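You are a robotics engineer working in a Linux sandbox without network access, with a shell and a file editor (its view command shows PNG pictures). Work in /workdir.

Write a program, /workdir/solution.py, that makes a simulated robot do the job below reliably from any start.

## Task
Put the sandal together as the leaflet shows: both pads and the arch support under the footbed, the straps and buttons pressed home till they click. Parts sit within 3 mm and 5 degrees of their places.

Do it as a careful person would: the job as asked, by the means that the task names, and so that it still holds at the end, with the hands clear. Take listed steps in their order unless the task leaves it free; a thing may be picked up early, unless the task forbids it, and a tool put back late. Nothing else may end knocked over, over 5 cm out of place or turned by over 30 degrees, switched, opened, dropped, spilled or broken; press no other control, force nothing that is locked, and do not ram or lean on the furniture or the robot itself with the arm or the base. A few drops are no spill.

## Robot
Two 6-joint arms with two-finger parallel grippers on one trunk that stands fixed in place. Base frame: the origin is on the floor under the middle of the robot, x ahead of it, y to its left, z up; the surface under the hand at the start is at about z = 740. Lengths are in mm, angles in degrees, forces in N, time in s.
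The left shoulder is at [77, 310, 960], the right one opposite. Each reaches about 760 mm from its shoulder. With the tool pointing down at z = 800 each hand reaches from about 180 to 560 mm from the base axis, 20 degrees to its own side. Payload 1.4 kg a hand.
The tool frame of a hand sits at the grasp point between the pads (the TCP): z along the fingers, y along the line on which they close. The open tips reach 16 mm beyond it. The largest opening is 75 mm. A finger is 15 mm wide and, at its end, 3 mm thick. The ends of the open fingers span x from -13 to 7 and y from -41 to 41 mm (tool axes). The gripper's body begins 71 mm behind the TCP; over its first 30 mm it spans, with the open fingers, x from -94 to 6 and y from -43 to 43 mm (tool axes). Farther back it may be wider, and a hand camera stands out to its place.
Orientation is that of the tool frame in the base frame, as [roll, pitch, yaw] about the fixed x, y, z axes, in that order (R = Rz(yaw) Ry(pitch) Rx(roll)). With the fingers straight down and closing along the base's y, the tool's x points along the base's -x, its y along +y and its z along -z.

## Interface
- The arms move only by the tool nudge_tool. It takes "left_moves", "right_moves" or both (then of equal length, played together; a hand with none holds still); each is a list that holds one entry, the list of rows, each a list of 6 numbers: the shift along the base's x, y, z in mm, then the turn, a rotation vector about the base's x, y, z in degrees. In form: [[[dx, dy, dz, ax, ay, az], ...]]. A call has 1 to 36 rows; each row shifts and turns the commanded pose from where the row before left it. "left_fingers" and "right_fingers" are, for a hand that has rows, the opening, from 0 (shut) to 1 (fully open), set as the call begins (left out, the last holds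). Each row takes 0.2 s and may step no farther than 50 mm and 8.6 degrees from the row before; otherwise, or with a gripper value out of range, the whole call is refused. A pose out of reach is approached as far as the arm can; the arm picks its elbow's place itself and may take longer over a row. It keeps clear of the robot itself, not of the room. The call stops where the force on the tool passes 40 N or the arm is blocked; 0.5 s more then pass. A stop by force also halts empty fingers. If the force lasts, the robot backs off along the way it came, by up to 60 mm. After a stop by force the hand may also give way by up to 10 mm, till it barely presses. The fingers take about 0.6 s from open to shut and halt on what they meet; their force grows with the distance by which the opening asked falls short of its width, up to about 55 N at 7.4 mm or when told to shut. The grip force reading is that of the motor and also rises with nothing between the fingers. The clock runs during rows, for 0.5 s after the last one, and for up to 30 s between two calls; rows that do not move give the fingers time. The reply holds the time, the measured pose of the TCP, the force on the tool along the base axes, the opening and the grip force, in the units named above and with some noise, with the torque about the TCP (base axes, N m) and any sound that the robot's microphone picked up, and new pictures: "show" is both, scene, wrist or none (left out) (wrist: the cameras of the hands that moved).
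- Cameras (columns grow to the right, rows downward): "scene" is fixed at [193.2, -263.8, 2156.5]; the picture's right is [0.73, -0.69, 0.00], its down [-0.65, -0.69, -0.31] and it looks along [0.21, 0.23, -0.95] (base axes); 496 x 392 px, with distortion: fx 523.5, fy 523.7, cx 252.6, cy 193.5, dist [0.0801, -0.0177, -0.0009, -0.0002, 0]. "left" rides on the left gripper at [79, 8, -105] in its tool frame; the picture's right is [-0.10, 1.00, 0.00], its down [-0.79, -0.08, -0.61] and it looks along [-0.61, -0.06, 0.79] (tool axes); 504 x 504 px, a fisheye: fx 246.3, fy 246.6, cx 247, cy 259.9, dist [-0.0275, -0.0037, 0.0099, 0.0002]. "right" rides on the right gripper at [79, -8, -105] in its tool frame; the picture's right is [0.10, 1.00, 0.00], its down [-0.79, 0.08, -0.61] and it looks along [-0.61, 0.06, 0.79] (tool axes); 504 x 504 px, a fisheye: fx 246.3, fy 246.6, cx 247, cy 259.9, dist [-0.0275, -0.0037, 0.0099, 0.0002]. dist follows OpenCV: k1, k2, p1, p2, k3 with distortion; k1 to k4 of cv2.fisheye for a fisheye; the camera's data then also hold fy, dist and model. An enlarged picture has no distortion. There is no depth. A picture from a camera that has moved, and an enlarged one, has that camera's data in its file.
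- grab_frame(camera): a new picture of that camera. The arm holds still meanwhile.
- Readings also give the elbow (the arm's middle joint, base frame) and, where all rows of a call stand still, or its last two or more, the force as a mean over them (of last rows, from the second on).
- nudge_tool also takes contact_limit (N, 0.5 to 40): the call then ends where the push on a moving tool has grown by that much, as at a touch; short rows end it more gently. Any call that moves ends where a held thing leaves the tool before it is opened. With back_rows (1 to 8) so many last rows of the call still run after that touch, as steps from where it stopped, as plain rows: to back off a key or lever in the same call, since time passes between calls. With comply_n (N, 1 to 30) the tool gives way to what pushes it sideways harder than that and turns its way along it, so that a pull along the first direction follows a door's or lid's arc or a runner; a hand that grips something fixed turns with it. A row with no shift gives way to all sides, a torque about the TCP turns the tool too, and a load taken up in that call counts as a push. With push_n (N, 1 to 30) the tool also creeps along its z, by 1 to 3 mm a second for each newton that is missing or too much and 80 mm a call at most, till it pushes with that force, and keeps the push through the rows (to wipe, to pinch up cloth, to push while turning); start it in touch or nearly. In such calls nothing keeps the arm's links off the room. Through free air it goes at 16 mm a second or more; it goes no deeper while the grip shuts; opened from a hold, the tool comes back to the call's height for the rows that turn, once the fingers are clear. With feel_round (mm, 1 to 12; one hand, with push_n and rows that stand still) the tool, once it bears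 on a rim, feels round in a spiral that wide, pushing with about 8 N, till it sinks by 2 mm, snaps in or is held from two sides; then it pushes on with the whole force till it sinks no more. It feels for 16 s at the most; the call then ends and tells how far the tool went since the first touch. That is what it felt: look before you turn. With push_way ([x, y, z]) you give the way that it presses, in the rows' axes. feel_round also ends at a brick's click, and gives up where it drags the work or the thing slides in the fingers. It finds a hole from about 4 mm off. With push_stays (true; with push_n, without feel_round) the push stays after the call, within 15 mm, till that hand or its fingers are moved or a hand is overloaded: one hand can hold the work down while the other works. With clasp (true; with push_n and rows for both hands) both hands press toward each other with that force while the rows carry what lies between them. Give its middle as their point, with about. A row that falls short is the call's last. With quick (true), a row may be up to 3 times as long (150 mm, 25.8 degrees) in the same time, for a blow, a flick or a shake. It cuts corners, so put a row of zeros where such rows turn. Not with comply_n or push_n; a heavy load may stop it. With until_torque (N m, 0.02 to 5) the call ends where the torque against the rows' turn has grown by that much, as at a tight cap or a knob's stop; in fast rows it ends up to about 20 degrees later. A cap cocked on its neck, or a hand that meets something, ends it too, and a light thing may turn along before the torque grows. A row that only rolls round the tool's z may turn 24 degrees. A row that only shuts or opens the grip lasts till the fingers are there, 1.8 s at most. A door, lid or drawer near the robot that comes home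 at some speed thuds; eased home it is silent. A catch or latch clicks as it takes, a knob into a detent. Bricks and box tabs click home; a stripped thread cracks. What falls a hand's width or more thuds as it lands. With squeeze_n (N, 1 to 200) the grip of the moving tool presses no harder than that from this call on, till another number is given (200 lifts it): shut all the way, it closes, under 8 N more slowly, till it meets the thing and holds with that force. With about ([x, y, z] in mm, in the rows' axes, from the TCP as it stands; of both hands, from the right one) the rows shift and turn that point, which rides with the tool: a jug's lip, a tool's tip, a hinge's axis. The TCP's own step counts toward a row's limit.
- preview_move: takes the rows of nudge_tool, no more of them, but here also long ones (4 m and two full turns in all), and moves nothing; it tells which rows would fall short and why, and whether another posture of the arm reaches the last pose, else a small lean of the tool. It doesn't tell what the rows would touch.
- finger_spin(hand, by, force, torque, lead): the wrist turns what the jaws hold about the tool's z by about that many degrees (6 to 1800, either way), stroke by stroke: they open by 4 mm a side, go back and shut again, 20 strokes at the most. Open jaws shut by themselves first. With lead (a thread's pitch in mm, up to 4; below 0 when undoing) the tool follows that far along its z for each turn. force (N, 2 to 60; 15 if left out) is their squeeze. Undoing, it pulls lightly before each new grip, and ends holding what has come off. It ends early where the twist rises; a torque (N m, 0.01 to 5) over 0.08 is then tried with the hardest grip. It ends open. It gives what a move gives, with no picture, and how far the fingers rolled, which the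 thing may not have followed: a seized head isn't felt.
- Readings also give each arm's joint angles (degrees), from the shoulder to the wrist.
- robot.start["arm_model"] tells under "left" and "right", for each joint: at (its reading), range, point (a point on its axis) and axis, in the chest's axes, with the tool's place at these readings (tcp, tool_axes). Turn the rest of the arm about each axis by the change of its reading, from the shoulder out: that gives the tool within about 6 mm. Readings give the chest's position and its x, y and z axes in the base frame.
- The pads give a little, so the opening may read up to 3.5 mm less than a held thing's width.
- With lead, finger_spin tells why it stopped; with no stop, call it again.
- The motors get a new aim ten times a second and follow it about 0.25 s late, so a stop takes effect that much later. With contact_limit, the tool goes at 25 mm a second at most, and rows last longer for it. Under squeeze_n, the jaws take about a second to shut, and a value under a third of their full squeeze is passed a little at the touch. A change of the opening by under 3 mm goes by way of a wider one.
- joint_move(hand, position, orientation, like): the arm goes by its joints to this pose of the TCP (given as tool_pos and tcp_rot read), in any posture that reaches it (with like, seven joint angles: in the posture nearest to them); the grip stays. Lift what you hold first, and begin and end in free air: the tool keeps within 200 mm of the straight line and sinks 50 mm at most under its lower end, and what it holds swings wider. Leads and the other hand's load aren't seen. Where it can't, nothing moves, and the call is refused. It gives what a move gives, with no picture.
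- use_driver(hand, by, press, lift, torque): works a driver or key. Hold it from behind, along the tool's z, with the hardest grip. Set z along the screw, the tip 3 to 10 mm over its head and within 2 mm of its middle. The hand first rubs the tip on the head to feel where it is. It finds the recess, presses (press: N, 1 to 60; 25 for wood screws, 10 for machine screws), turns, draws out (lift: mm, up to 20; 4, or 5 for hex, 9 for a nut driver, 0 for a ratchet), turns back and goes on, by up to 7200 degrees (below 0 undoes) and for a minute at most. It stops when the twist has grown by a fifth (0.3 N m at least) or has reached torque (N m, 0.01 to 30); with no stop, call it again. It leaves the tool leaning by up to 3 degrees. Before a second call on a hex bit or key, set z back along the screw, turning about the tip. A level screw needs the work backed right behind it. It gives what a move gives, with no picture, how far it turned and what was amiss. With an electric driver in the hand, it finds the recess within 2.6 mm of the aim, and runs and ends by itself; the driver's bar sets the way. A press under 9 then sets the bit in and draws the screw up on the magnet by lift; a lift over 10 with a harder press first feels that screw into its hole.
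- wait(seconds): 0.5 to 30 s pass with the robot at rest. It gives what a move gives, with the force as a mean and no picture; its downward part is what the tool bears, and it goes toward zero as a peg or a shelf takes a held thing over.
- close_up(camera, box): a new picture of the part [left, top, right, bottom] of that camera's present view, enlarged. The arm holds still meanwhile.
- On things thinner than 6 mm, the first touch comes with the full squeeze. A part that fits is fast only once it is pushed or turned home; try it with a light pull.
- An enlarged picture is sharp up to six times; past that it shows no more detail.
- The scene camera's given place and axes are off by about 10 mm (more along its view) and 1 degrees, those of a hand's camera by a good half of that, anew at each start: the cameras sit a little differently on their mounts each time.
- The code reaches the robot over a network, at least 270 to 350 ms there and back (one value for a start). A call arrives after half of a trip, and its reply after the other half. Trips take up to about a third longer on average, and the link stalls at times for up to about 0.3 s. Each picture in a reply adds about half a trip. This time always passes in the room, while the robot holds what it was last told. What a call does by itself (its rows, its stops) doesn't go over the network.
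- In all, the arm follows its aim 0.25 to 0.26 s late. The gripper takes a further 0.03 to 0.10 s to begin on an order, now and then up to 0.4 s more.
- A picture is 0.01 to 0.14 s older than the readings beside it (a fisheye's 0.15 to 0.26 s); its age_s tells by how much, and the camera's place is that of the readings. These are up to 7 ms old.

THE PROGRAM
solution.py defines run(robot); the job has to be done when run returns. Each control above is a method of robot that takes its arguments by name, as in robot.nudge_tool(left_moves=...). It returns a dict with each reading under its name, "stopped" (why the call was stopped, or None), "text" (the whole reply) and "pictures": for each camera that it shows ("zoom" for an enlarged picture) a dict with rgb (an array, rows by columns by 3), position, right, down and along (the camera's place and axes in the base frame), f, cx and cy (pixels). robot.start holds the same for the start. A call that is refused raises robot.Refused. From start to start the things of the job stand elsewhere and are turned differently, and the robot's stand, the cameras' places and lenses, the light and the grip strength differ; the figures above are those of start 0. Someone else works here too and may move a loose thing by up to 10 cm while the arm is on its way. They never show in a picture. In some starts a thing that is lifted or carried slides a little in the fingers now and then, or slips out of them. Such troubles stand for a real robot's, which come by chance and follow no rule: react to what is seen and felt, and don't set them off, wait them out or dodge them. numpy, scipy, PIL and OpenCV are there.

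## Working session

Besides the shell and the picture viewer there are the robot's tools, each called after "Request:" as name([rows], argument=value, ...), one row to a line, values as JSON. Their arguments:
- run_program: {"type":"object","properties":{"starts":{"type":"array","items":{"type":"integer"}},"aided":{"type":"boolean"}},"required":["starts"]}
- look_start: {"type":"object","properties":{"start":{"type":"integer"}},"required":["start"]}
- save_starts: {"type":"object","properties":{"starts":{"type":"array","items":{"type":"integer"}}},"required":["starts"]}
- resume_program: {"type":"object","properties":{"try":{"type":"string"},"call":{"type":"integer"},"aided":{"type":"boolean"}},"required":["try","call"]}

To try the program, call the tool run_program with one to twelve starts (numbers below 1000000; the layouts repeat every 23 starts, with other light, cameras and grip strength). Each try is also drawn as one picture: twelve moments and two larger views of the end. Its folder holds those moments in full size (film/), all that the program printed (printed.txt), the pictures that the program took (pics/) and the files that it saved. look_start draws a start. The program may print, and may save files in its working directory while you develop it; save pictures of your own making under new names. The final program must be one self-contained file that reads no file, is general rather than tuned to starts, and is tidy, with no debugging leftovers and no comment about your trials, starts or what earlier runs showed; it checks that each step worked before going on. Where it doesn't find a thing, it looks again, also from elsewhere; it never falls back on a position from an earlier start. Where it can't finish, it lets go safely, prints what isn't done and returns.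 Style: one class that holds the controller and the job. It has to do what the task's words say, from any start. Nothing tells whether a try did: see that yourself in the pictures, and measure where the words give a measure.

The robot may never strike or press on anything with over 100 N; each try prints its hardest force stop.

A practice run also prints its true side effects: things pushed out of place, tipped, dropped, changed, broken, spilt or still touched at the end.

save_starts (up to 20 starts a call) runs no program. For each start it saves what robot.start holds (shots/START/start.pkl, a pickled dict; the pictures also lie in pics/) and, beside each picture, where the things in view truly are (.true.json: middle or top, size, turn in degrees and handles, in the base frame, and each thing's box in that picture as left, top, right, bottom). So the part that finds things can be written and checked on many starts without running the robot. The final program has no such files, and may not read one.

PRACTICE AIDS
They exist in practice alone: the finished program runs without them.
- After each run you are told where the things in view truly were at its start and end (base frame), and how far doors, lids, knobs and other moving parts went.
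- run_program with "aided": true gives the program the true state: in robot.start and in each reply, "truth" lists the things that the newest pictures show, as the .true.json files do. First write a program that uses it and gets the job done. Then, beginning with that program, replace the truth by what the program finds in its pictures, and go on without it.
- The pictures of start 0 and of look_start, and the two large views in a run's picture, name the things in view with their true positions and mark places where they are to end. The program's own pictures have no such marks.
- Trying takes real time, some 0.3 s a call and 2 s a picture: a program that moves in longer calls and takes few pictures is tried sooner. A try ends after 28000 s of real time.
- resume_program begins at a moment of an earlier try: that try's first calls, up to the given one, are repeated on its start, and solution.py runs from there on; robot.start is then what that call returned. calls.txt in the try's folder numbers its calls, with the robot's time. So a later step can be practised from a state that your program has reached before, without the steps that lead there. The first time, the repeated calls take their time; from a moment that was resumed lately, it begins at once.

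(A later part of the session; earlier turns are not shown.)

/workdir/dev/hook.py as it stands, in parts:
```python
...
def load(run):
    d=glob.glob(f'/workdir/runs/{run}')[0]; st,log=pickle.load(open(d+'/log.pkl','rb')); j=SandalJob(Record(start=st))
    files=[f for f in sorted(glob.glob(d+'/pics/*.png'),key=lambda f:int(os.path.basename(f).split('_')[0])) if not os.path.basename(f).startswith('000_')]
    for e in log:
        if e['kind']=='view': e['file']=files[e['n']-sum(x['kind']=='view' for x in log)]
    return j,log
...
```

```bash
cd /workdir; cat dev/hook.py dev/lib.py dev/sol_main.py; cat mont.py
```

```text
# dev harness: logs views and states
exec(open('/workdir/dev/lib.py').read())
import copy,traceback
def snap(j):
    return dict(arms=[dict(errors=a.errors,mount=a.mount,grey=a.grey,grip=a.grip,held=a.held and a.held.name,parked=a.parked,lag=a.lag,sag=a.sag,goal=a.goal,samples=a.samples) for a in j.arms],
      parts=[{k:v for k,v in vars(p).items() if k in('pose','seated')} for p in j.parts+j.boards+[j.leaflet]],sockets=j.sockets,
      readings={k:v for k,v in j.readings.items() if k not in('pictures','truth')})
def restore(j,s):
    for a,d in zip(j.arms,s['arms']): vars(a).update(d); a.held=next((p for p in j.parts if p.name==d['held']),None)
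    for p,d in zip(j.parts+j.boards+[j.leaflet],s['parts']): vars(p).update(d)
    j.sockets=s['sockets']; j.readings=s['readings']
class Spy:
    def __init__(s,robot,job): s.robot=robot; s.job=job; s.start=robot.start; s.Refused=robot.Refused; s.n=0
    def __getattr__(s,name):
        def call(**k):
            r=getattr(s.robot,name)(**k); s.n+=1
            s.job.log.append(dict(kind='call',name=name,call=s.n,args=k,by=[f.name for f in traceback.extract_stack()[-6:-1]],reply={a:b for a,b in r.items() if a!='pictures'}))
            if r.get('stopped') or 'ound' in r['text']: print('     #%d'%s.n,r.get('stopped'),[l for l in r['text'].split('\n') if 'ound' in l])
            return r
        return call
def fmt(v,n=1): return '['+' '.join('%.*f'%(n,x) for x in v)+']'
class Dev(SandalJob):
    def __init__(s,robot): s.log=[]; s.tag=''; s.npic=0; super().__init__(Spy(robot,s))
    def view(s,arm,cam):
        v=super().view(arm,cam); c={k:x for k,x in cam.items() if k!='rgb'}
        s.log.append(dict(kind='view',hand=arm.hand,cam=c,n=s.npic,call=s.robot.n,state=snap(s),by=[f.name for f in traceback.extract_stack()[-6:-1]],tag=s.tag)); s.npic+=1; return v
    def note(s,kind,part,f=None):
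        f=f or Record(); s.log.append(dict(kind=kind,state=snap(s),part=part.name,found={k:v for k,v in vars(f).items()},call=s.robot.n)); o=''
        arm=next((a for a in s.arms if a.held),None) or next((a for a in s.arms if not a.parked),s.arms[0])
        if kind in('locate','pregrasp'): o='d'+fmt(gap(f.pose@shift(part.middle),part.pose@shift(part.middle)))+' tilt %.0f'%angle(f.pose[:3,2],Z)
        elif kind=='grip': o=fmt(gap(f.pose,np.eye(4)))
        elif kind=='aim': o=fmt(gap(f.pose@part.seat,s.outsole.pose@part.seat))
        elif kind=='closed': o='w %.1f'%s.width(arm)
        elif kind=='work': o=fmt(f.pose[:3,3],0)
        elif 'pose' in vars(f) and arm.held: o=fmt(gap(s.tool(arm)@inv(arm.grip),f.pose))+' F'+fmt(s.readings[arm.hand+'_force'],0)
        print('#%d %s %s %s'%(s.robot.n,part.name[:4] if 'button' not in part.name else 'b'+part.name[14:17],kind,o),*('%s=%.2f'%(k,v) if isinstance(v,float) else '%s=%s'%(k,v) for k,v in vars(f).items() if k not in('pose','information','drift','hits')))
    def dump(s): pickle.dump((s.robot.start,s.log),open('log.pkl','wb'))
def load(run):
    d=glob.glob(f'/workdir/runs/{run}')[0]; st,log=pickle.load(open(d+'/log.pkl','rb')); j=SandalJob(Record(start=st))
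    files=[f for f in sorted(glob.glob(d+'/pics/*.png'),key=lambda f:int(os.path.basename(f).split('_')[0])) if not os.path.basename(f).startswith('000_')]
    for e in log:
        if e['kind']=='view': e['file']=files[e['n']-sum(x['kind']=='view' for x in log)]
    return j,log
def getview(j,e,state=None):
    restore(j,state or e['state']); j.readings=e['state']['readings']
    return j.view(j.arms[HANDS.index(e['hand'])],dict(e['cam'],rgb=cv2.imread(e['file'])[:,:,::-1].copy()))
def bgr(v,g=1.3): return np.clip(v.cam['rgb'][:,:,::-1]*float(g),0,255).astype('uint8').copy()
def dots(a,v,P,col=(0,255,0),r=14):
    for u in project(v.cam,apply(inv(v.pose),P)):
        if np.abs(u).max()<2000: cv2.circle(a,(int(u[0]*16+.5),int(u[1]*16+.5)),r,col,-1,cv2.LINE_AA,4)
    return a
def outline(a,v,shape,T,col=(255,0,255),n=150,r=16):
    P=contour(shape,inv(v.pose)@T,v,n).P
    return dots(a,v,apply(T,P),col,r) if len(P) else a
def truth(s):
    out=[]
    for s2 in (s%23,s%23+23):
      for f in glob.glob(f'/workdir/shots/{s2}/pics/*.true.json'):
        for t in json.load(open(f))['things']:
            if not any(u['name']==t['name'] and norm(np.subtract(u['centre'],t['centre']))<15 for u in out): out.append(t)
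    return out
def gauge(j,tr):
    A=[];B=[]
    for b in j.boards:
        t=min([t for t in tr if 'board' in t['name']],key=lambda t:norm(t['centre']-b.pose[:3,3])); A.append(t['centre'][:2]+[749]); B.append(b.pose[:3,3])
    A=np.array(A);B=np.array(B); W=shift(B.mean(0))@about(Z,heading(B[1]-B[0])-heading(A[1]-A[0]))@shift(-A.mean(0))
    for t in tr: t['c']=apply(W,t['centre']); t['y']=t['yaw']+heading(W[:3,0])
    return W
def match(part,tr):
    return min([t for t in tr if part.name.split()[0] in t['name'] and 'board' not in t['name']],key=lambda t:norm(t['c']-apply(part.pose,part.middle)))
import os; os.environ["OMP_NUM_THREADS"]=os.environ["OPENBLAS_NUM_THREADS"]="1"
import sys,pickle,glob,time,json,os
for _f in sorted(glob.glob('/workdir/src/*.py')): exec(compile(open(_f).read(),_f,'exec'))
np.set_printoptions(precision=2,suppress=True,linewidth=200)
sys.path.insert(0,'/workdir')
from mont import mont
exec(open('/workdir/dev/hook.py').read())
def run(robot):
    j=Dev(robot)
    try: j.assemble()
    finally: j.dump()
import cv2,sys,numpy as np
def mont(files,out,cols=3,size=None):
    ims=[cv2.imread(f) if isinstance(f,str) else f for f in files]
    if size: ims=[cv2.resize(i,(size,int(size*i.shape[0]/i.shape[1])),interpolation=cv2.INTER_AREA if size<i.shape[1] else cv2.INTER_CUBIC) for i in ims]
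    h=max(i.shape[0] for i in ims); w=max(i.shape[1] for i in ims)
    rows=(len(ims)+cols-1)//cols
    M=np.zeros((rows*h,cols*w,3),np.uint8)
    for k,i in enumerate(ims):
        M[k//cols*h:k//cols*h+i.shape[0],k%cols*w:k%cols*w+i.shape[1]]=i
        if isinstance(files[k],str): cv2.putText(M,files[k].split('/')[-1][:-4],(k%cols*w+3,k//cols*h+12),0,0.45,(0,255,255),1)
    cv2.imwrite(out,M)
if __name__=='__main__':
    mont(sys.argv[4:],sys.argv[1],int(sys.argv[2]),int(sys.argv[3]) or None)
```

```bash
cd /workdir; ls runs; cat runs/015_start141/printed.txt | head -150
```

```text
002_start1
004_start0
005_start0
006_start10
006_start6
006_start7
007_start29
007_start30
007_start33
008_start26
008_start29
008_start3
008_start41
008_start52
008_start6
009_start6
010_start6
011_start100
011_start101
011_start102
011_start103
011_start104
011_start105
011_start106
011_start107
011_start108
011_start109
011_start110
011_start111
012_start115
012_start116
013_start112
013_start113
013_start114
013_start117
013_start118
013_start119
013_start120
013_start121
013_start122
013_start125
013_start129
013_start133
014_start140
014_start141
014_start142
014_start144
014_start145
014_start159
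014_start160
015_start141
015_start151
016_start141
017_start141
018_start141
018_start151
019_start151
#40 outs survey 
#40 outs work [426 -36 740] cost=16.44 stay=23.80
#45 heel locate d[2.6 1.2 0.3 1.7 5.5 39.0] tilt 0 share=0.99
#45 heel plan  hand=1 k=8 cost=1.95
#49 heel pregrasp d[3.0 -0.1 -0.2 -0.4 -0.6 -0.8] tilt 1 share=0.89
#56 heel closed w 32.6 share=0.89
#58 heel grip [-1.0 0.2 -1.0 0.3 0.4 -0.8] share=1.00
#58 heel place  place=0 goals=1 cost=1.54
#62 heel grip [0.2 -0.0 -0.4 -0.1 0.5 -0.1] share=0.93
#62 heel aim [3.6 0.1 0.2 -0.2 -0.3 -0.1] share=0.89
#68 heel grip [0.1 -0.0 -0.1 -0.1 0.0 -0.1] share=0.85
#68 heel aim [3.2 -0.1 0.1 -0.5 0.0 0.1] share=0.88
#72 heel ready [2.2 1.7 12.2 0.3 -0.4 0.1] F[-12 -8 1]
     #73 stopped in row 8 (right hand): the force on the tool changed by as much as was asked; the commanded pose now lies on the row's line, as far along as the tool got []
#73 heel touch [-0.1 0.2 3.4 0.1 -0.1 -0.0] F[-11 -6 1]
#75 heel grip [-3.0 0.1 -0.1 -0.2 6.5 0.3] share=0.79
#75 heel aim [3.7 -0.2 0.1 -0.6 -0.2 -0.1] share=0.81
#75 heel seated [-0.5 0.7 4.3 -3.2 5.6 -0.1] F[-11 -6 1]
#81 arch locate d[4.4 1.7 -2.4 -1.4 0.7 0.2] tilt 2 share=0.73
#81 arch plan  hand=1 k=7 cost=0.56
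#84 arch pregrasp d[-0.0 -0.8 -0.2 1.0 -0.5 -0.1] tilt 1 share=0.75
#93 arch closed w 20.7 share=0.75
#95 arch grip [0.7 0.2 -1.2 -1.5 -0.8 -0.8] share=0.63
#95 arch place  place=0 goals=1 cost=0.56
#99 arch grip [-0.0 -0.1 0.2 0.4 -0.0 0.2] share=0.68
#99 arch aim [-1.3 1.9 0.1 0.1 -0.4 0.2] share=0.68
#105 arch grip [0.1 -0.0 -0.1 -0.0 -0.0 -0.1] share=0.71
#105 arch aim [-0.9 0.5 0.0 -0.0 0.0 -0.0] share=0.66
#109 arch ready [-0.2 -2.8 10.3 -0.2 0.2 -0.2] F[-3 -2 -1]
     #110 stopped in row 4 (right hand): the force on the tool changed by as much as was asked; the commanded pose now lies on the row's line, as far along as the tool got []
#110 arch touch [-1.7 -0.8 7.2 -0.1 0.2 -0.0] F[-10 -7 2]
#112 arch grip [0.4 -0.1 -1.0 -0.3 0.6 0.2] share=0.70
#112 arch aim [-0.9 1.6 -0.1 -0.2 -0.1 0.1] share=0.84
#112 arch seated [-2.6 -1.9 8.2 0.3 1.0 -0.3] F[-10 -7 2]
#119 ball locate d[1.0 -0.8 -0.9 15.5 -14.5 79.6] tilt 0 share=0.99
#119 ball plan  hand=0 k=9 cost=2.25
#125 ball pregrasp d[0.1 0.3 4.7 -0.1 -0.2 0.7] tilt 0 share=0.97
     #130 stopped in row 2 (left hand): the force on the tool changed by as much as was asked; the commanded pose now lies on the row's line, as far along as the tool got []
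#131 ball closed w 0.2 share=0.97
#137 ball locate d[0.2 -1.2 4.2 -0.1 -0.5 -82.4] tilt 0 share=0.99
#137 ball plan  hand=0 k=9 cost=2.25
#140 ball pregrasp d[-1.1 -0.6 4.5 -0.0 -0.2 0.6] tilt 0 share=0.98
     #145 stopped in row 2 (left hand): the force on the tool changed by as much as was asked; the commanded pose now lies on the row's line, as far along as the tool got []
#146 ball closed w 40.2 share=0.98
#148 ball grip [0.1 0.1 1.3 -0.5 0.3 -0.3] share=1.00
#148 ball place  place=0 goals=1 cost=2.25
#153 ball grip [0.1 0.1 -0.3 -0.0 0.2 -0.2] share=0.88
#153 ball aim [2.1 -1.0 3.1 -0.0 0.1 0.1] share=0.62
#159 ball grip [0.1 0.0 -0.0 -0.1 -0.2 -0.2] share=0.98
#159 ball aim [1.4 -1.2 2.0 0.1 0.3 -0.0] share=0.58
#163 ball ready [1.4 -0.7 10.6 -0.1 -0.4 -0.1] F[-8 6 0]
     #164 stopped in row 6 (left hand): the force on the tool changed by as much as was asked; the commanded pose now lies on the row's line, as far along as the tool got []
#164 ball touch [0.1 0.0 6.0 0.0 0.1 0.3] F[-3 3 1]
#166 ball grip [0.0 -0.1 0.2 -0.1 -0.0 -0.1] share=1.00
#166 ball aim [1.2 -1.9 1.6 0.0 0.4 -0.2] share=0.57
#166 ball seated [0.2 0.6 6.2 0.1 0.0 0.6] F[-3 3 1]
#172 foot locate d[2.2 0.0 1.4 -0.0 0.4 0.2] tilt 1 share=0.96
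#172 foot plan  hand=0 k=19 cost=1.63
#174 foot pregrasp d[1.4 -2.6 -1.0 0.0 -0.4 -0.4] tilt 1 share=1.00
#177 foot closed w 53.7 share=1.00
#179 foot grip [0.7 -0.0 -0.3 0.5 0.2 0.1] share=1.00
#179 foot place  place=0 goals=1 cost=1.27
#185 foot grip [0.1 0.1 -0.2 -0.0 -0.1 -0.0] share=0.98
#185 foot aim [0.0 0.0 0.0 0.0 0.0 0.0] share=0.00
#191 foot grip [0.0 -0.0 -0.1 0.0 -0.0 0.0] share=0.95
#191 foot aim [-1.4 0.7 2.6 -0.3 0.0 0.2] share=0.81
#195 foot ready [-2.1 0.4 10.1 0.4 0.4 -0.2] F[0 -0 1]
     #196 stopped in row 3 (left hand): the force on the tool changed by as much as was asked; the commanded pose now lies on the row's line, as far along as the tool got []
#196 foot touch [-1.0 1.8 5.3 0.4 0.3 -0.0] F[9 -9 -2]
#198 foot grip [0.0 0.0 -0.1 -0.0 -0.1 0.0] share=0.95
#198 foot aim [-1.8 0.8 2.5 -0.3 -0.0 0.1] share=0.86
#198 foot seated [-0.6 1.7 5.4 0.4 0.3 0.1] F[9 -9 -2]
#205 toe  locate d[1.8 0.5 3.7 0.2 -0.4 0.0] tilt 5 share=0.93
#205 toe  plan  hand=1 k=8 cost=1.27
#207 toe  pregrasp d[-0.4 1.0 3.8 -0.1 0.3 0.2] tilt 5 share=0.91
     #212 stopped in row 1 (right hand): the force on the tool changed by as much as was asked; the commanded pose now lies on the row's line, as far along as the tool got []
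#213 toe  closed w 20.9 share=0.91
#215 toe  grip [-0.9 -0.2 -1.4 -1.0 -0.0 0.6] share=0.93
#215 toe  place  place=0 goals=1 cost=1.27
#220 toe  grip [0.0 -0.1 0.2 0.0 0.0 -0.0] share=0.88
#220 toe  aim [1.1 0.3 -0.6 -0.0 -0.1 0.1] share=0.79
#226 toe  grip [0.0 -0.0 -0.1 -0.0 -0.0 0.0] share=0.89
#226 toe  aim [1.4 0.1 -1.0 -0.2 -0.0 -0.2] share=0.80
#230 toe  ready [-2.4 0.5 12.8 -0.2 0.3 0.3] F[2 1 -2]
     #231 stopped in row 4 (right hand): the force on the tool changed by as much as was asked; the commanded pose now lies on the row's line, as far along as the tool got []
#231 toe  touch [-2.1 -2.0 9.3 -0.3 0.5 -0.2] F[-7 -3 0]
#232 toe  pushed [-1.5 -1.0 -3.6 0.2 0.2 -0.2] F[-3 -4 24]
#234 toe  grip [0.5 0.1 -0.2 0.2 0.1 -0.2] share=0.82
#234 toe  aim [0.6 -1.3 -3.7 -0.6 0.2 -0.1] share=0.78
#234 toe  seated [-0.4 -0.4 -0.9 0.5 -0.3 -0.1] F[-3 -4 24]
#240 midd locate d[2.0 0.2 1.2 0.2 -0.6 0.2] tilt 1 share=0.93
#240 midd plan  hand=1 k=5 cost=0.00
#245 midd pregrasp d[-0.3 -0.8 3.1 0.1 0.4 -0.2] tilt 0 share=0.97
#249 midd closed w 21.1 share=0.97
#251 midd grip [-0.5 0.2 0.2 0.1 -0.0 0.0] share=0.76
#251 midd place  place=0 goals=1 cost=0.00
#258 midd grip [0.2 -0.1 -0.2 0.0 -0.1 -0.1] share=0.86
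#258 midd aim [0.5 1.9 0.2 0.1 0.0 0.0] share=0.81
#264 midd grip [-0.0 -0.0 -0.0 0.0 0.0 -0.0] share=0.86
#264 midd aim [-0.2 2.3 -0.7 0.1 0.2 0.1] share=0.84
#268 midd ready [0.4 1.4 14.4 0.1 0.2 0.0] F[-9 -7 0]
     #269 stopped in row 5 (right hand): the force on the tool changed by as much as was asked; the commanded pose now lies on the row's line, as far along as the tool got []
#269 midd touch [-4.3 -2.2 9.7 -0.6 0.7 0.1] F[2 2 1]
#270 midd pushed [-3.9 -5.8 4.8 -1.5 0.1 0.0] F[-2 0 26]
#272 midd grip [0.1 -0.1 0.0 -0.6 -1.0 0.0] share=0.83
#272 midd aim [-0.0 -0.7 -5.0 -0.1 0.5 -0.3] share=0.80
#272 midd seated [-4.7 -1.8 9.1 -0.3 0.5 0.4] F[-2 0 26]
#278 inst locate d[2.0 0.8 2.4 0.0 -0.1 0.1] tilt 0 share=0.89
#278 inst plan  hand=1 k=7 cost=0.56
#280 inst pregrasp d[-0.8 -1.1 2.0 0.1 0.3 -0.3] tilt 0 share=0.94
#289 inst closed w 20.9 share=0.94
#291 inst grip [-1.7 0.2 -1.2 0.0 -0.2 -0.3] share=0.90
#291 inst place  place=0 goals=1 cost=0.56
#297 inst grip [-0.2 -0.1 0.1 0.0 0.4 0.0] share=0.85
#297 inst aim [2.2 0.6 -0.8 -0.1 -0.4 0.1] share=0.49
#303 inst grip [-0.1 -0.0 0.0 -0.0 0.1 0.0] share=0.80
#303 inst aim [2.0 1.6 0.4 -0.1 -0.4 0.1] share=0.55
#307 inst ready [-1.4 -1.8 10.8 -0.2 0.3 -0.0] F[1 0 2]
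     #308 stopped in row 2 (right hand): the force on the tool changed by as much as was asked; the commanded pose now lies on the row's line, as far along as the tool got []
#308 inst touch [-2.0 -0.6 10.4 -0.2 0.3 0.1] F[-3 -2 -1]
#309 inst pushed [-3.0 -0.1 -7.0 0.1 0.3 -0.1] F[0 -1 25]
#311 inst grip [-0.4 -0.1 -0.3 -0.4 2.0 0.0] share=0.74
#311 inst aim [1.5 1.8 -1.8 -0.3 -0.8 1.0] share=0.14
#311 inst seated [-2.8 -2.6 -4.6 -1.7 0.9 -0.9] F[0 -1 25]
#317 bmid locate d[0.1 0.6 3.7 -2.4 -3.5 34.2] tilt 1 share=0.95
#317 bmid plan  hand=1 k=7 cost=1.12
#320 bmid pregrasp d[-0.4 0.3 4.2 -0.1 -1.2 -0.9] tilt 2 share=0.90
#329 bmid closed w 18.5 share=0.90
#331 bmid grip [-0.9 0.1 0.3 0.2 -0.2 0.3] share=0.99
#331 bmid place  place=0 goals=1 cost=0.00
#338 bmid grip [0.2 0.0 -0.4 -0.0 0.4 0.1] share=0.91
#338 bmid aim [-2.3 4.4 -0.4 -0.5 -0.5 -0.5] share=0.61
#342 bmid grip [0.0 -0.0 0.1 0.0 -0.4 0.0] share=0.91
#342 bmid aim [-2.0 2.8 -0.9 -0.2 -0.4 -0.6] share=0.61
#346 bmid ready [-2.7 0.2 7.8 -0.1 0.4 0.2] F[3 2 -2]
     #347 stopped in row 4 (right hand): the force on the tool changed by as much as was asked; the commanded pose now lies on the row's line, as far along as the tool got []
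#347 bmid touch [-1.4 -1.1 3.7 -0.2 0.5 -0.1] F[-7 -3 -0]
#348 bmid pushed [-3.8 -1.2 -45.2 0.1 0.9 -0.0] F[-1 -2 17]
#350 bmid grip [-0.3 -0.0 0.2 0.1 1.0 0.0] share=0.84
#350 bmid aim [-2.0 2.6 -3.0 -0.3 -0.2 -0.6] share=0.59
#350 bmid seated [-3.8 -1.0 -43.2 1.2 1.1 -0.1] F[-1 -2 17]
#356 bins locate d[1.9 1.3 5.5 2.9 1.7 2.0] tilt 0 share=0.91
#356 bins plan  hand=1 k=6 cost=2.19
#359 bins pregrasp d[0.7 -0.2 5.7 0.3 0.2 0.2] tilt 1 share=0.90
#368 bins closed w 18.7 share=0.90
#370 bins grip [0.4 0.1 -0.6 0.1 -2.2 0.6] share=0.97
#370 bins place  place=0 goals=1 cost=0.28
#374 bins grip [0.1 -0.0 -0.2 0.1 0.1 0.1] share=0.93
#374 bins aim [0.7 -1.6 1.4 0.5 -0.4 1.0] share=0.49
#380 bins grip [0.4 0.0 -0.3 0.2 -1.0 0.1] share=0.78
```

```bash
cd /workdir; cat solution.py; cat dev/t_feas.py dev/t_map.py dev/t_work.py
```

```text
exec(open('/workdir/dev/hook.py').read())
def run(robot):
    j=Dev(robot); a=j.arms[1]; j.arms[0].parked=True; rng=np.random.default_rng(0)
    try:
      for T0 in (shift((330,-110,771))@down(25,10),shift((560,-130,771))@down(10,25)):
        j.travel(a,j.joints_for(a,raised(T0,100)),0); j.glide(a,raised(T0,20)); print('q',a.goal.round()); R=about(Z,a.goal[0])[:3,:3]
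        def err(T): g=gap(j.tool(a),T); return np.r_[g[:3]@R,g[3:]]
        F=lambda:np.array(j.readings['right_force'])@R
        for i in range(6):
            j.close_in(a,T0,-Z); H=j.tool(a); e=err(T0); t=j.readings['time']; n=(4,4,4,8,8,20)[i]
            j.nudge(a,np.zeros((3,6)),push_n=n,push_way=[0,0,-1]); print(n,'hover',fmt(e[:3]),'then',fmt(err(H)),fmt(F(),0),'%.1fs'%(j.readings['time']-t),j.readings['stopped'],[l for l in j.readings['text'].split('\n') if not l.startswith(('left','right','chest','time'))]); B=j.tool(a)
            j.nudge(a,np.zeros((2,6))); print('    after',fmt(err(B)),fmt(F(),0))
            j.nudge(a,np.array([[0,0,10,0,0,0]]*2)); print('    up20',fmt(err(B)),fmt(F(),0)); a.goal=j.joints(a); a.samples=0; j.close_in(a,T0,-Z)
        for d in (12,18,24,30):
            j.close_in(a,T0,-Z,d,3); print('pos',d,fmt(err(T0)),fmt(F(),0)); j.glide(a,raised(T0,10))
    finally: j.dump()
exec(open('/workdir/dev/hook.py').read())
j=SandalJob(Record(start=pickle.load(open('/workdir/shots/0/start.pkl','rb'))))
def layouts():
  for f in sorted(glob.glob('/workdir/runs/*/resurvey.pkl'),key=lambda f:int(f.split('start')[1].split('/')[0])%23):
    s=int(f.split('start')[1].split('/')[0]); restore(j,pickle.load(open(f,'rb'))); tr=truth(s); gauge(j,tr)
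    for p in j.parts:
        if p.radius<40 and match(p,tr)['tilt']<1: c=apply(p.pose,p.middle); p.pose=shift(c)@swing(p.pose[:3,2],Z)@shift(-p.pose[:3,3])@p.pose@shift(-p.middle)
        p.pose=j.settled(p,p.pose)
    yield s%23
if __name__=='__main__':
  ims=[]
  for s in layouts():
    for p in j.parts:
        if min(j.efforts(p,p.pose[None],a,room=j.room(a,[p])).min() for a in j.arms)<9: continue
        c=apply(p.pose,p.middle); a=min(j.arms,key=lambda a:norm((a.base[:3,3]-c)[:2])); r=(c-a.base[:3,3])*[1,1,0]
        print(s,p.name[:7],c.round(),'r%d'%norm(r),'x-axis off radial %d'%min(angle(p.pose[:3,0],r),angle(-p.pose[:3,0],r)),'tilt%d'%angle(p.pose[:3,2],Z),'noroom %.1f'%j.efforts(p,p.pose[None],a).min())
        H=j.heights(); im=cv2.applyColorMap(np.uint8(np.clip(np.sqrt(np.maximum(H-740,0))*25,0,255)),cv2.COLORMAP_TURBO); i,k=cells(c)
        cv2.circle(im,(int(k),int(i)),3,(255,255,255),-1); cv2.line(im,(int(k),int(i)),tuple(int(x) for x in cells(c-unit(r)*150)[::-1]),(255,255,255))
        im=cv2.getRectSubPix(im,(200,200),(float(k),float(i)))[::-1,::-1].copy(); cv2.putText(im,f'{s} {p.name[:5]}',(3,14),0,.5,(255,255,255)); ims.append(im)
  mont(ims,'/workdir/pics/a.png',5,300)
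exec(open('/workdir/dev/t_feas.py').read().split("if __name__")[0])
def draw(j,extra=()):
    H=j.ground(); im=cv2.cvtColor(np.uint8(np.clip(110+(H-740)*5,0,200)),cv2.COLOR_GRAY2BGR); im[~j.table_top()&(H<741)]=80
    col={'outs':(0,0,0),'foot':(90,150,200),'heel':(0,120,255),'ball':(0,230,230),'arch':(255,200,255),'toe ':(0,0,255),'midd':(255,255,255),'inst':(255,80,0),'butt':(0,255,0)}
    for p in j.parts: im[cells(apply(p.pose,p.skin))]=col[p.name[:4]]
    for P,c in extra: im[cells(P)]=c
    for a in j.arms: cv2.circle(im,tuple(int(x) for x in cells(a.base[:3,3])[::-1]),245,(0,255,255))
    return im[130:490,70:810][::-1,::-1].copy()
if __name__=='__main__':
  ims={}
  for s in layouts():
    im=draw(j); cv2.putText(im,str(s),(3,25),0,1,(0,255,255),2); ims[s]=im
  mont(list(ims.values()),'/workdir/pics/a.png',4,480)
exec(open("/workdir/dev/t_feas.py").read().split("if __name__")[0]); exec('def draw'+open('/workdir/dev/t_map.py').read().split("def draw")[1].split('if __name__')[0])
ims=[]
for s in layouts():
    t0=time.process_time(); P,c,d=j.work_places(); k=c.argmin()
    fr=np.where(d.min(1)<12,np.inf,c)
    print(s,len(P),'stay %.0f best %.0f free %.0f'%(c[0],c[k],fr.min()),[j.steps[i].name[:4] for i in np.flatnonzero(d[k]<12)],'%.1fs'%(time.process_time()-t0))
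    im=draw(j,[(apply(P[k],j.outsole.skin[:1500]),(255,0,255))]); cv2.putText(im,str(s),(3,25),0,1,(0,255,255),2); ims.append(im)
mont(ims,'/workdir/pics/a.png',4,480)
```

```bash
cd /workdir; cat runs/019_start151/printed.txt; echo; cat runs/018_start151/printed.txt | head -60; python - <<'E'
import pickle
st,log=pickle.load(open('runs/015_start141/log.pkl','rb'))
n=0
for e in log:
    if e['kind']=='call' and (e['reply'].get('heard') or e['reply'].get('stopped')):
        print(e['call'],e['name'],e['reply'].get('heard'),e['reply'].get('stopped'))
e=[e for e in log if e['kind']=='call' and e['call']==232][0]
print(e['reply'].keys()); print(e['reply']['text']); print(e['args'])
E
```

```text
q [ 35.  27. 103.  40.   1.  10.]
4 hover [-0.2 1.6 0.2] then [-0.5 0.2 -3.1 0.0 -0.0 -0.1] [-2 -1 3] 1.4s None []
    after [0.1 0.0 -0.0 -0.0 0.0 -0.0] [-2 -2 2]
    up20 [1.8 -0.2 16.0 0.4 -0.6 0.0] [1 -1 -4]
4 hover [0.9 -0.4 2.5] then [-0.4 0.5 -3.4 0.0 -0.1 0.1] [-1 -1 3] 1.4s None []
    after [-0.1 -0.0 -0.7 -0.0 0.1 -0.0] [-2 -1 3]
    up20 [2.7 1.1 16.5 0.3 -0.5 0.0] [0 -1 -3]
4 hover [1.0 -0.2 -0.0] then [0.3 0.0 -3.0 -0.0 -0.0 -0.0] [-1 -0 3] 1.5s None []
    after [0.1 0.0 -0.0 -0.0 0.0 -0.0] [-1 -1 2]
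    up20 [2.8 0.2 16.7 0.4 -0.6 0.0] [0 -2 -4]
8 hover [-0.6 0.1 1.1] then [0.3 0.1 -6.0 -0.1 0.0 -0.0] [-0 -0 3] 1.5s None []
    after [0.1 0.2 -0.6 -0.0 0.0 0.1] [-1 -1 4]
    up20 [2.7 -0.3 16.5 0.3 -0.5 0.0] [1 -0 -3]
8 hover [0.6 0.4 -0.0] then [0.2 -0.3 -6.3 0.1 -0.2 -0.2] [-1 -1 3] 1.4s None []
    after [0.1 0.0 -0.1 -0.0 0.0 -0.0] [-0 -1 3]
    up20 [2.1 0.3 17.2 0.3 -0.4 0.0] [1 -1 -5]
20 hover [-1.0 0.2 0.4] then [-1.5 0.0 -12.2 -0.3 0.3 -0.0] [-4 -1 18] 1.4s None []
    after [0.0 0.0 0.0 0.0 0.0 0.0] [-3 -1 20]
    up20 [4.3 0.1 12.1 0.6 -0.9 -0.1] [-0 -0 -4]
pos 12 [-2.6 -0.8 -11.2 -0.2 0.2 -0.1] [-1 -1 6]
pos 18 [-3.0 -0.8 -12.4 -0.3 0.3 0.0] [1 -1 24]
pos 24 [-5.3 -0.2 -15.5 -0.6 0.6 -0.1] [-3 -0 31]
     #39 stopped in row 14 (right hand): the force on the tool passed its limit at 45 N (the readings are from after the stop); the commanded pose is now the measured one []
pos 30 [-2.7 -0.2 -11.7 -0.1 0.1 0.1] [3 -0 7]
q [19. 54. 57. 44.  4.  9.]
4 hover [-6.6 -6.2 -3.7] then [0.9 0.8 -6.7 0.1 -0.1 -0.1] [-1 0 3] 1.5s None ['stops so far: 1, the hardest at 45 N']
    after [0.2 0.0 -0.1 0.0 -0.1 0.0] [-2 0 2]
    up20 [1.0 -1.1 12.8 0.2 -0.5 -0.1] [1 -1 -4]
4 hover [-4.0 -0.5 -1.3] then [0.8 0.0 -6.6 -0.1 -0.1 -0.0] [-4 1 4] 1.5s None ['stops so far: 1, the hardest at 45 N']
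    after [0.1 -0.0 -0.3 0.0 0.0 -0.0] [-5 0 3]
    up20 [2.4 0.8 13.9 0.2 -0.6 0.1] [-0 -0 -4]
4 hover [0.1 -0.8 0.8] then [0.5 -0.0 -6.6 0.0 -0.2 -0.1] [-1 -0 2] 1.5s None ['stops so far: 1, the hardest at 45 N']
    after [0.1 -0.0 -0.1 0.0 -0.1 0.0] [-1 -0 4]
    up20 [2.0 -0.1 13.0 0.2 -0.5 0.0] [1 -0 -4]
8 hover [-2.6 0.3 0.7] then [0.4 0.0 -10.9 -0.0 -0.0 -0.1] [-5 -1 3] 1.4s None ['stops so far: 1, the hardest at 45 N']
    after [-0.1 -0.2 -0.5 -0.0 0.1 -0.0] [-6 -1 3]
    up20 [3.0 0.5 14.7 0.1 -0.6 0.0] [1 -1 -4]
8 hover [-1.4 0.2 -1.5] then [0.3 -0.2 -9.5 0.0 -0.0 -0.2] [-4 -1 3] 1.4s None ['stops so far: 1, the hardest at 45 N']
    after [-0.0 -0.3 -0.1 0.0 0.0 -0.0] [-3 -0 5]
    up20 [3.8 0.2 14.0 0.3 -0.7 0.1] [1 -1 -4]
20 hover [-0.7 -0.2 2.0] then [0.0 -0.1 -13.7 -0.0 0.1 -0.2] [-1 -0 10] 1.5s None ['stops so far: 1, the hardest at 45 N']
    after [0.0 -0.0 -0.1 0.0 -0.0 0.0] [-1 0 10]
    up20 [2.5 0.3 10.9 0.2 -0.8 -0.1] [5 -0 -2]
pos 12 [-1.1 1.3 -10.0 0.3 -0.1 -0.1] [-1 -0 3]
pos 18 [-1.2 0.5 -12.1 -0.0 0.0 0.0] [-4 -0 10]
pos 24 [-2.5 0.6 -13.4 0.1 0.1 -0.3] [-4 -0 18]
pos 30 [-2.9 1.4 -14.8 -0.2 -0.3 -0.1] [-4 -1 26]

q [22. 45. 55. 65. -1. -3.]
first [ 0.62  0.77 -1.57  0.13  0.09  0.03]
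hover [-0.19  0.23 -0.32 -0.09  0.11 -0.02] [1.03 0.76 1.36 0.11 0.15 0.27]
8 in 1 [-2.03 -1.06  0.24 -0.05  0.19  0.03] [1.01 0.86 0.9  0.07 0.12 0.19]
8 in 3 [-0.56 -1.07 -0.36 -0.01  0.04  0.06] [1.   0.82 0.64 0.07 0.1  0.2 ]
16 in 2 [-1.54 -1.94 -0.59 -0.04  0.19  0.05] [0.59 0.5  0.52 0.06 0.09 0.2 ]
lift [ 3.21 -0.61  3.09  0.3  -0.77  0.11] [0.6  0.29 0.41 0.07 0.08 0.14]
q [29. 37. 69. 74. -1. 79.]
first [ 1.91 -0.75  0.41  0.11 -0.51  0.1 ]
hover [-0.77 -0.14 -0.03 -0.08  0.06 -0.1 ] [0.84 1.23 0.39 0.07 0.12 0.26]
8 in 1 [-0.22  0.08  0.05  0.02  0.14  0.02] [0.83 0.51 0.89 0.12 0.11 0.14]
8 in 3 [ 1.28  0.39 -0.29  0.07  0.03 -0.02] [0.46 0.38 0.54 0.09 0.11 0.14]
16 in 2 [-0.13 -0.54 -0.23 -0.03  0.13 -0.04] [0.83 0.8  0.67 0.07 0.1  0.29]
lift [ 2.2  -0.19  4.19  0.37 -0.45 -0.02] [1.1  1.02 1.32 0.05 0.12 0.07]
73 nudge_tool None stopped in row 8 (right hand): the force on the tool changed by as much as was asked; the commanded pose now lies on the row's line, as far along as the tool got
110 nudge_tool None stopped in row 4 (right hand): the force on the tool changed by as much as was asked; the commanded pose now lies on the row's line, as far along as the tool got
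130 nudge_tool None stopped in row 2 (left hand): the force on the tool changed by as much as was asked; the commanded pose now lies on the row's line, as far along as the tool got
145 nudge_tool None stopped in row 2 (left hand): the force on the tool changed by as much as was asked; the commanded pose now lies on the row's line, as far along as the tool got
164 nudge_tool None stopped in row 6 (left hand): the force on the tool changed by as much as was asked; the commanded pose now lies on the row's line, as far along as the tool got
196 nudge_tool None stopped in row 3 (left hand): the force on the tool changed by as much as was asked; the commanded pose now lies on the row's line, as far along as the tool got
212 nudge_tool None stopped in row 1 (right hand): the force on the tool changed by as much as was asked; the commanded pose now lies on the row's line, as far along as the tool got
231 nudge_tool None stopped in row 4 (right hand): the force on the tool changed by as much as was asked; the commanded pose now lies on the row's line, as far along as the tool got
232 nudge_tool snap None
269 nudge_tool None stopped in row 5 (right hand): the force on the tool changed by as much as was asked; the commanded pose now lies on the row's line, as far along as the tool got
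308 nudge_tool None stopped in row 2 (right hand): the force on the tool changed by as much as was asked; the commanded pose now lies on the row's line, as far along as the tool got
309 nudge_tool snap None
347 nudge_tool None stopped in row 4 (right hand): the force on the tool changed by as much as was asked; the commanded pose now lies on the row's line, as far along as the tool got
353 nudge_tool pop, pop None
dict_keys(['stopped', 'text', 'time', 'left_tool_pos', 'left_tcp_rot', 'left_force', 'left_mean force', 'left_torque', 'left_gripper_width', 'left_grasp_force', 'left_joint angles', 'left_elbow', 'right_tool_pos', 'right_tcp_rot', 'right_force', 'right_mean force', 'right_torque', 'right_gripper_width', 'right_grasp_force', 'right_joint angles', 'right_elbow', "right joints allow a turn about the tool's z of", 'chest position', 'chest axes', 'heard', 'truth'])
time: 494.7
left_tool_pos: [245.9, 298.6, 1012.5]
left_tcp_rot: [-179.9, 4.4, -178.1]
left_force: [-0.1, -0.1, -0.4]
left_mean force: [0.0, -0.13, 0.01]
left_torque: [0.02, 0.02, -0.02]
left_gripper_width: 64.2
left_grasp_force: 0.1
left_joint angles: [0.0, -12.7, 0.0, 107.8, 80.5, 90.1, 1.9]
left_elbow: [22.4, 301.5, 1218.8]
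right_tool_pos: [385.1, -55.7, 813.0]
right_tcp_rot: [179.9, 22.8, -84.5]
right_force: [-3.3, -3.6, 24.5]
right_mean force: [-2.65, -2.63, 19.54]
right_torque: [-0.08, -0.16, 0.14]
right_gripper_width: 20.9
right_grasp_force: 49.6
right_joint angles: [34.0, 32.6, 0.0, 101.3, 34.9, 70.0, -59.6]
right_elbow: [197.1, -211.1, 1184.0]
right joints allow a turn about the tool's z of: [180.0, -50.0]
chest position: [-0.3, -0.0, 959.9]
chest axes: [[1.0, 0.0, 0.0004], [0.0, 1.0, 0.0], [-0.0004, 0.0, 1.0]]
heard: snap
{'push_n': 25, 'push_way': [0, 0, -1], 'right_moves': [[[0.0, 0.0, 0.0, 0.0, 0.0, 0.0], [0.0, 0.0, 0.0, 0.0, 0.0, 0.0], [0.0, 0.0, 0.0, 0.0, 0.0, 0.0], [0.0, 0.0, 0.0, 0.0, 0.0, 0.0], [0.0, 0.0, 0.0, 0.0, 0.0, 0.0], [0.0, 0.0, 0.0, 0.0, 0.0, 0.0], [0.0, 0.0, 0.0, 0.0, 0.0, 0.0], [0.0, 0.0, 0.0, 0.0, 0.0, 0.0], [0.0, 0.0, 0.0, 0.0, 0.0, 0.0], [0.0, 0.0, 0.0, 0.0, 0.0, 0.0]]]}
```

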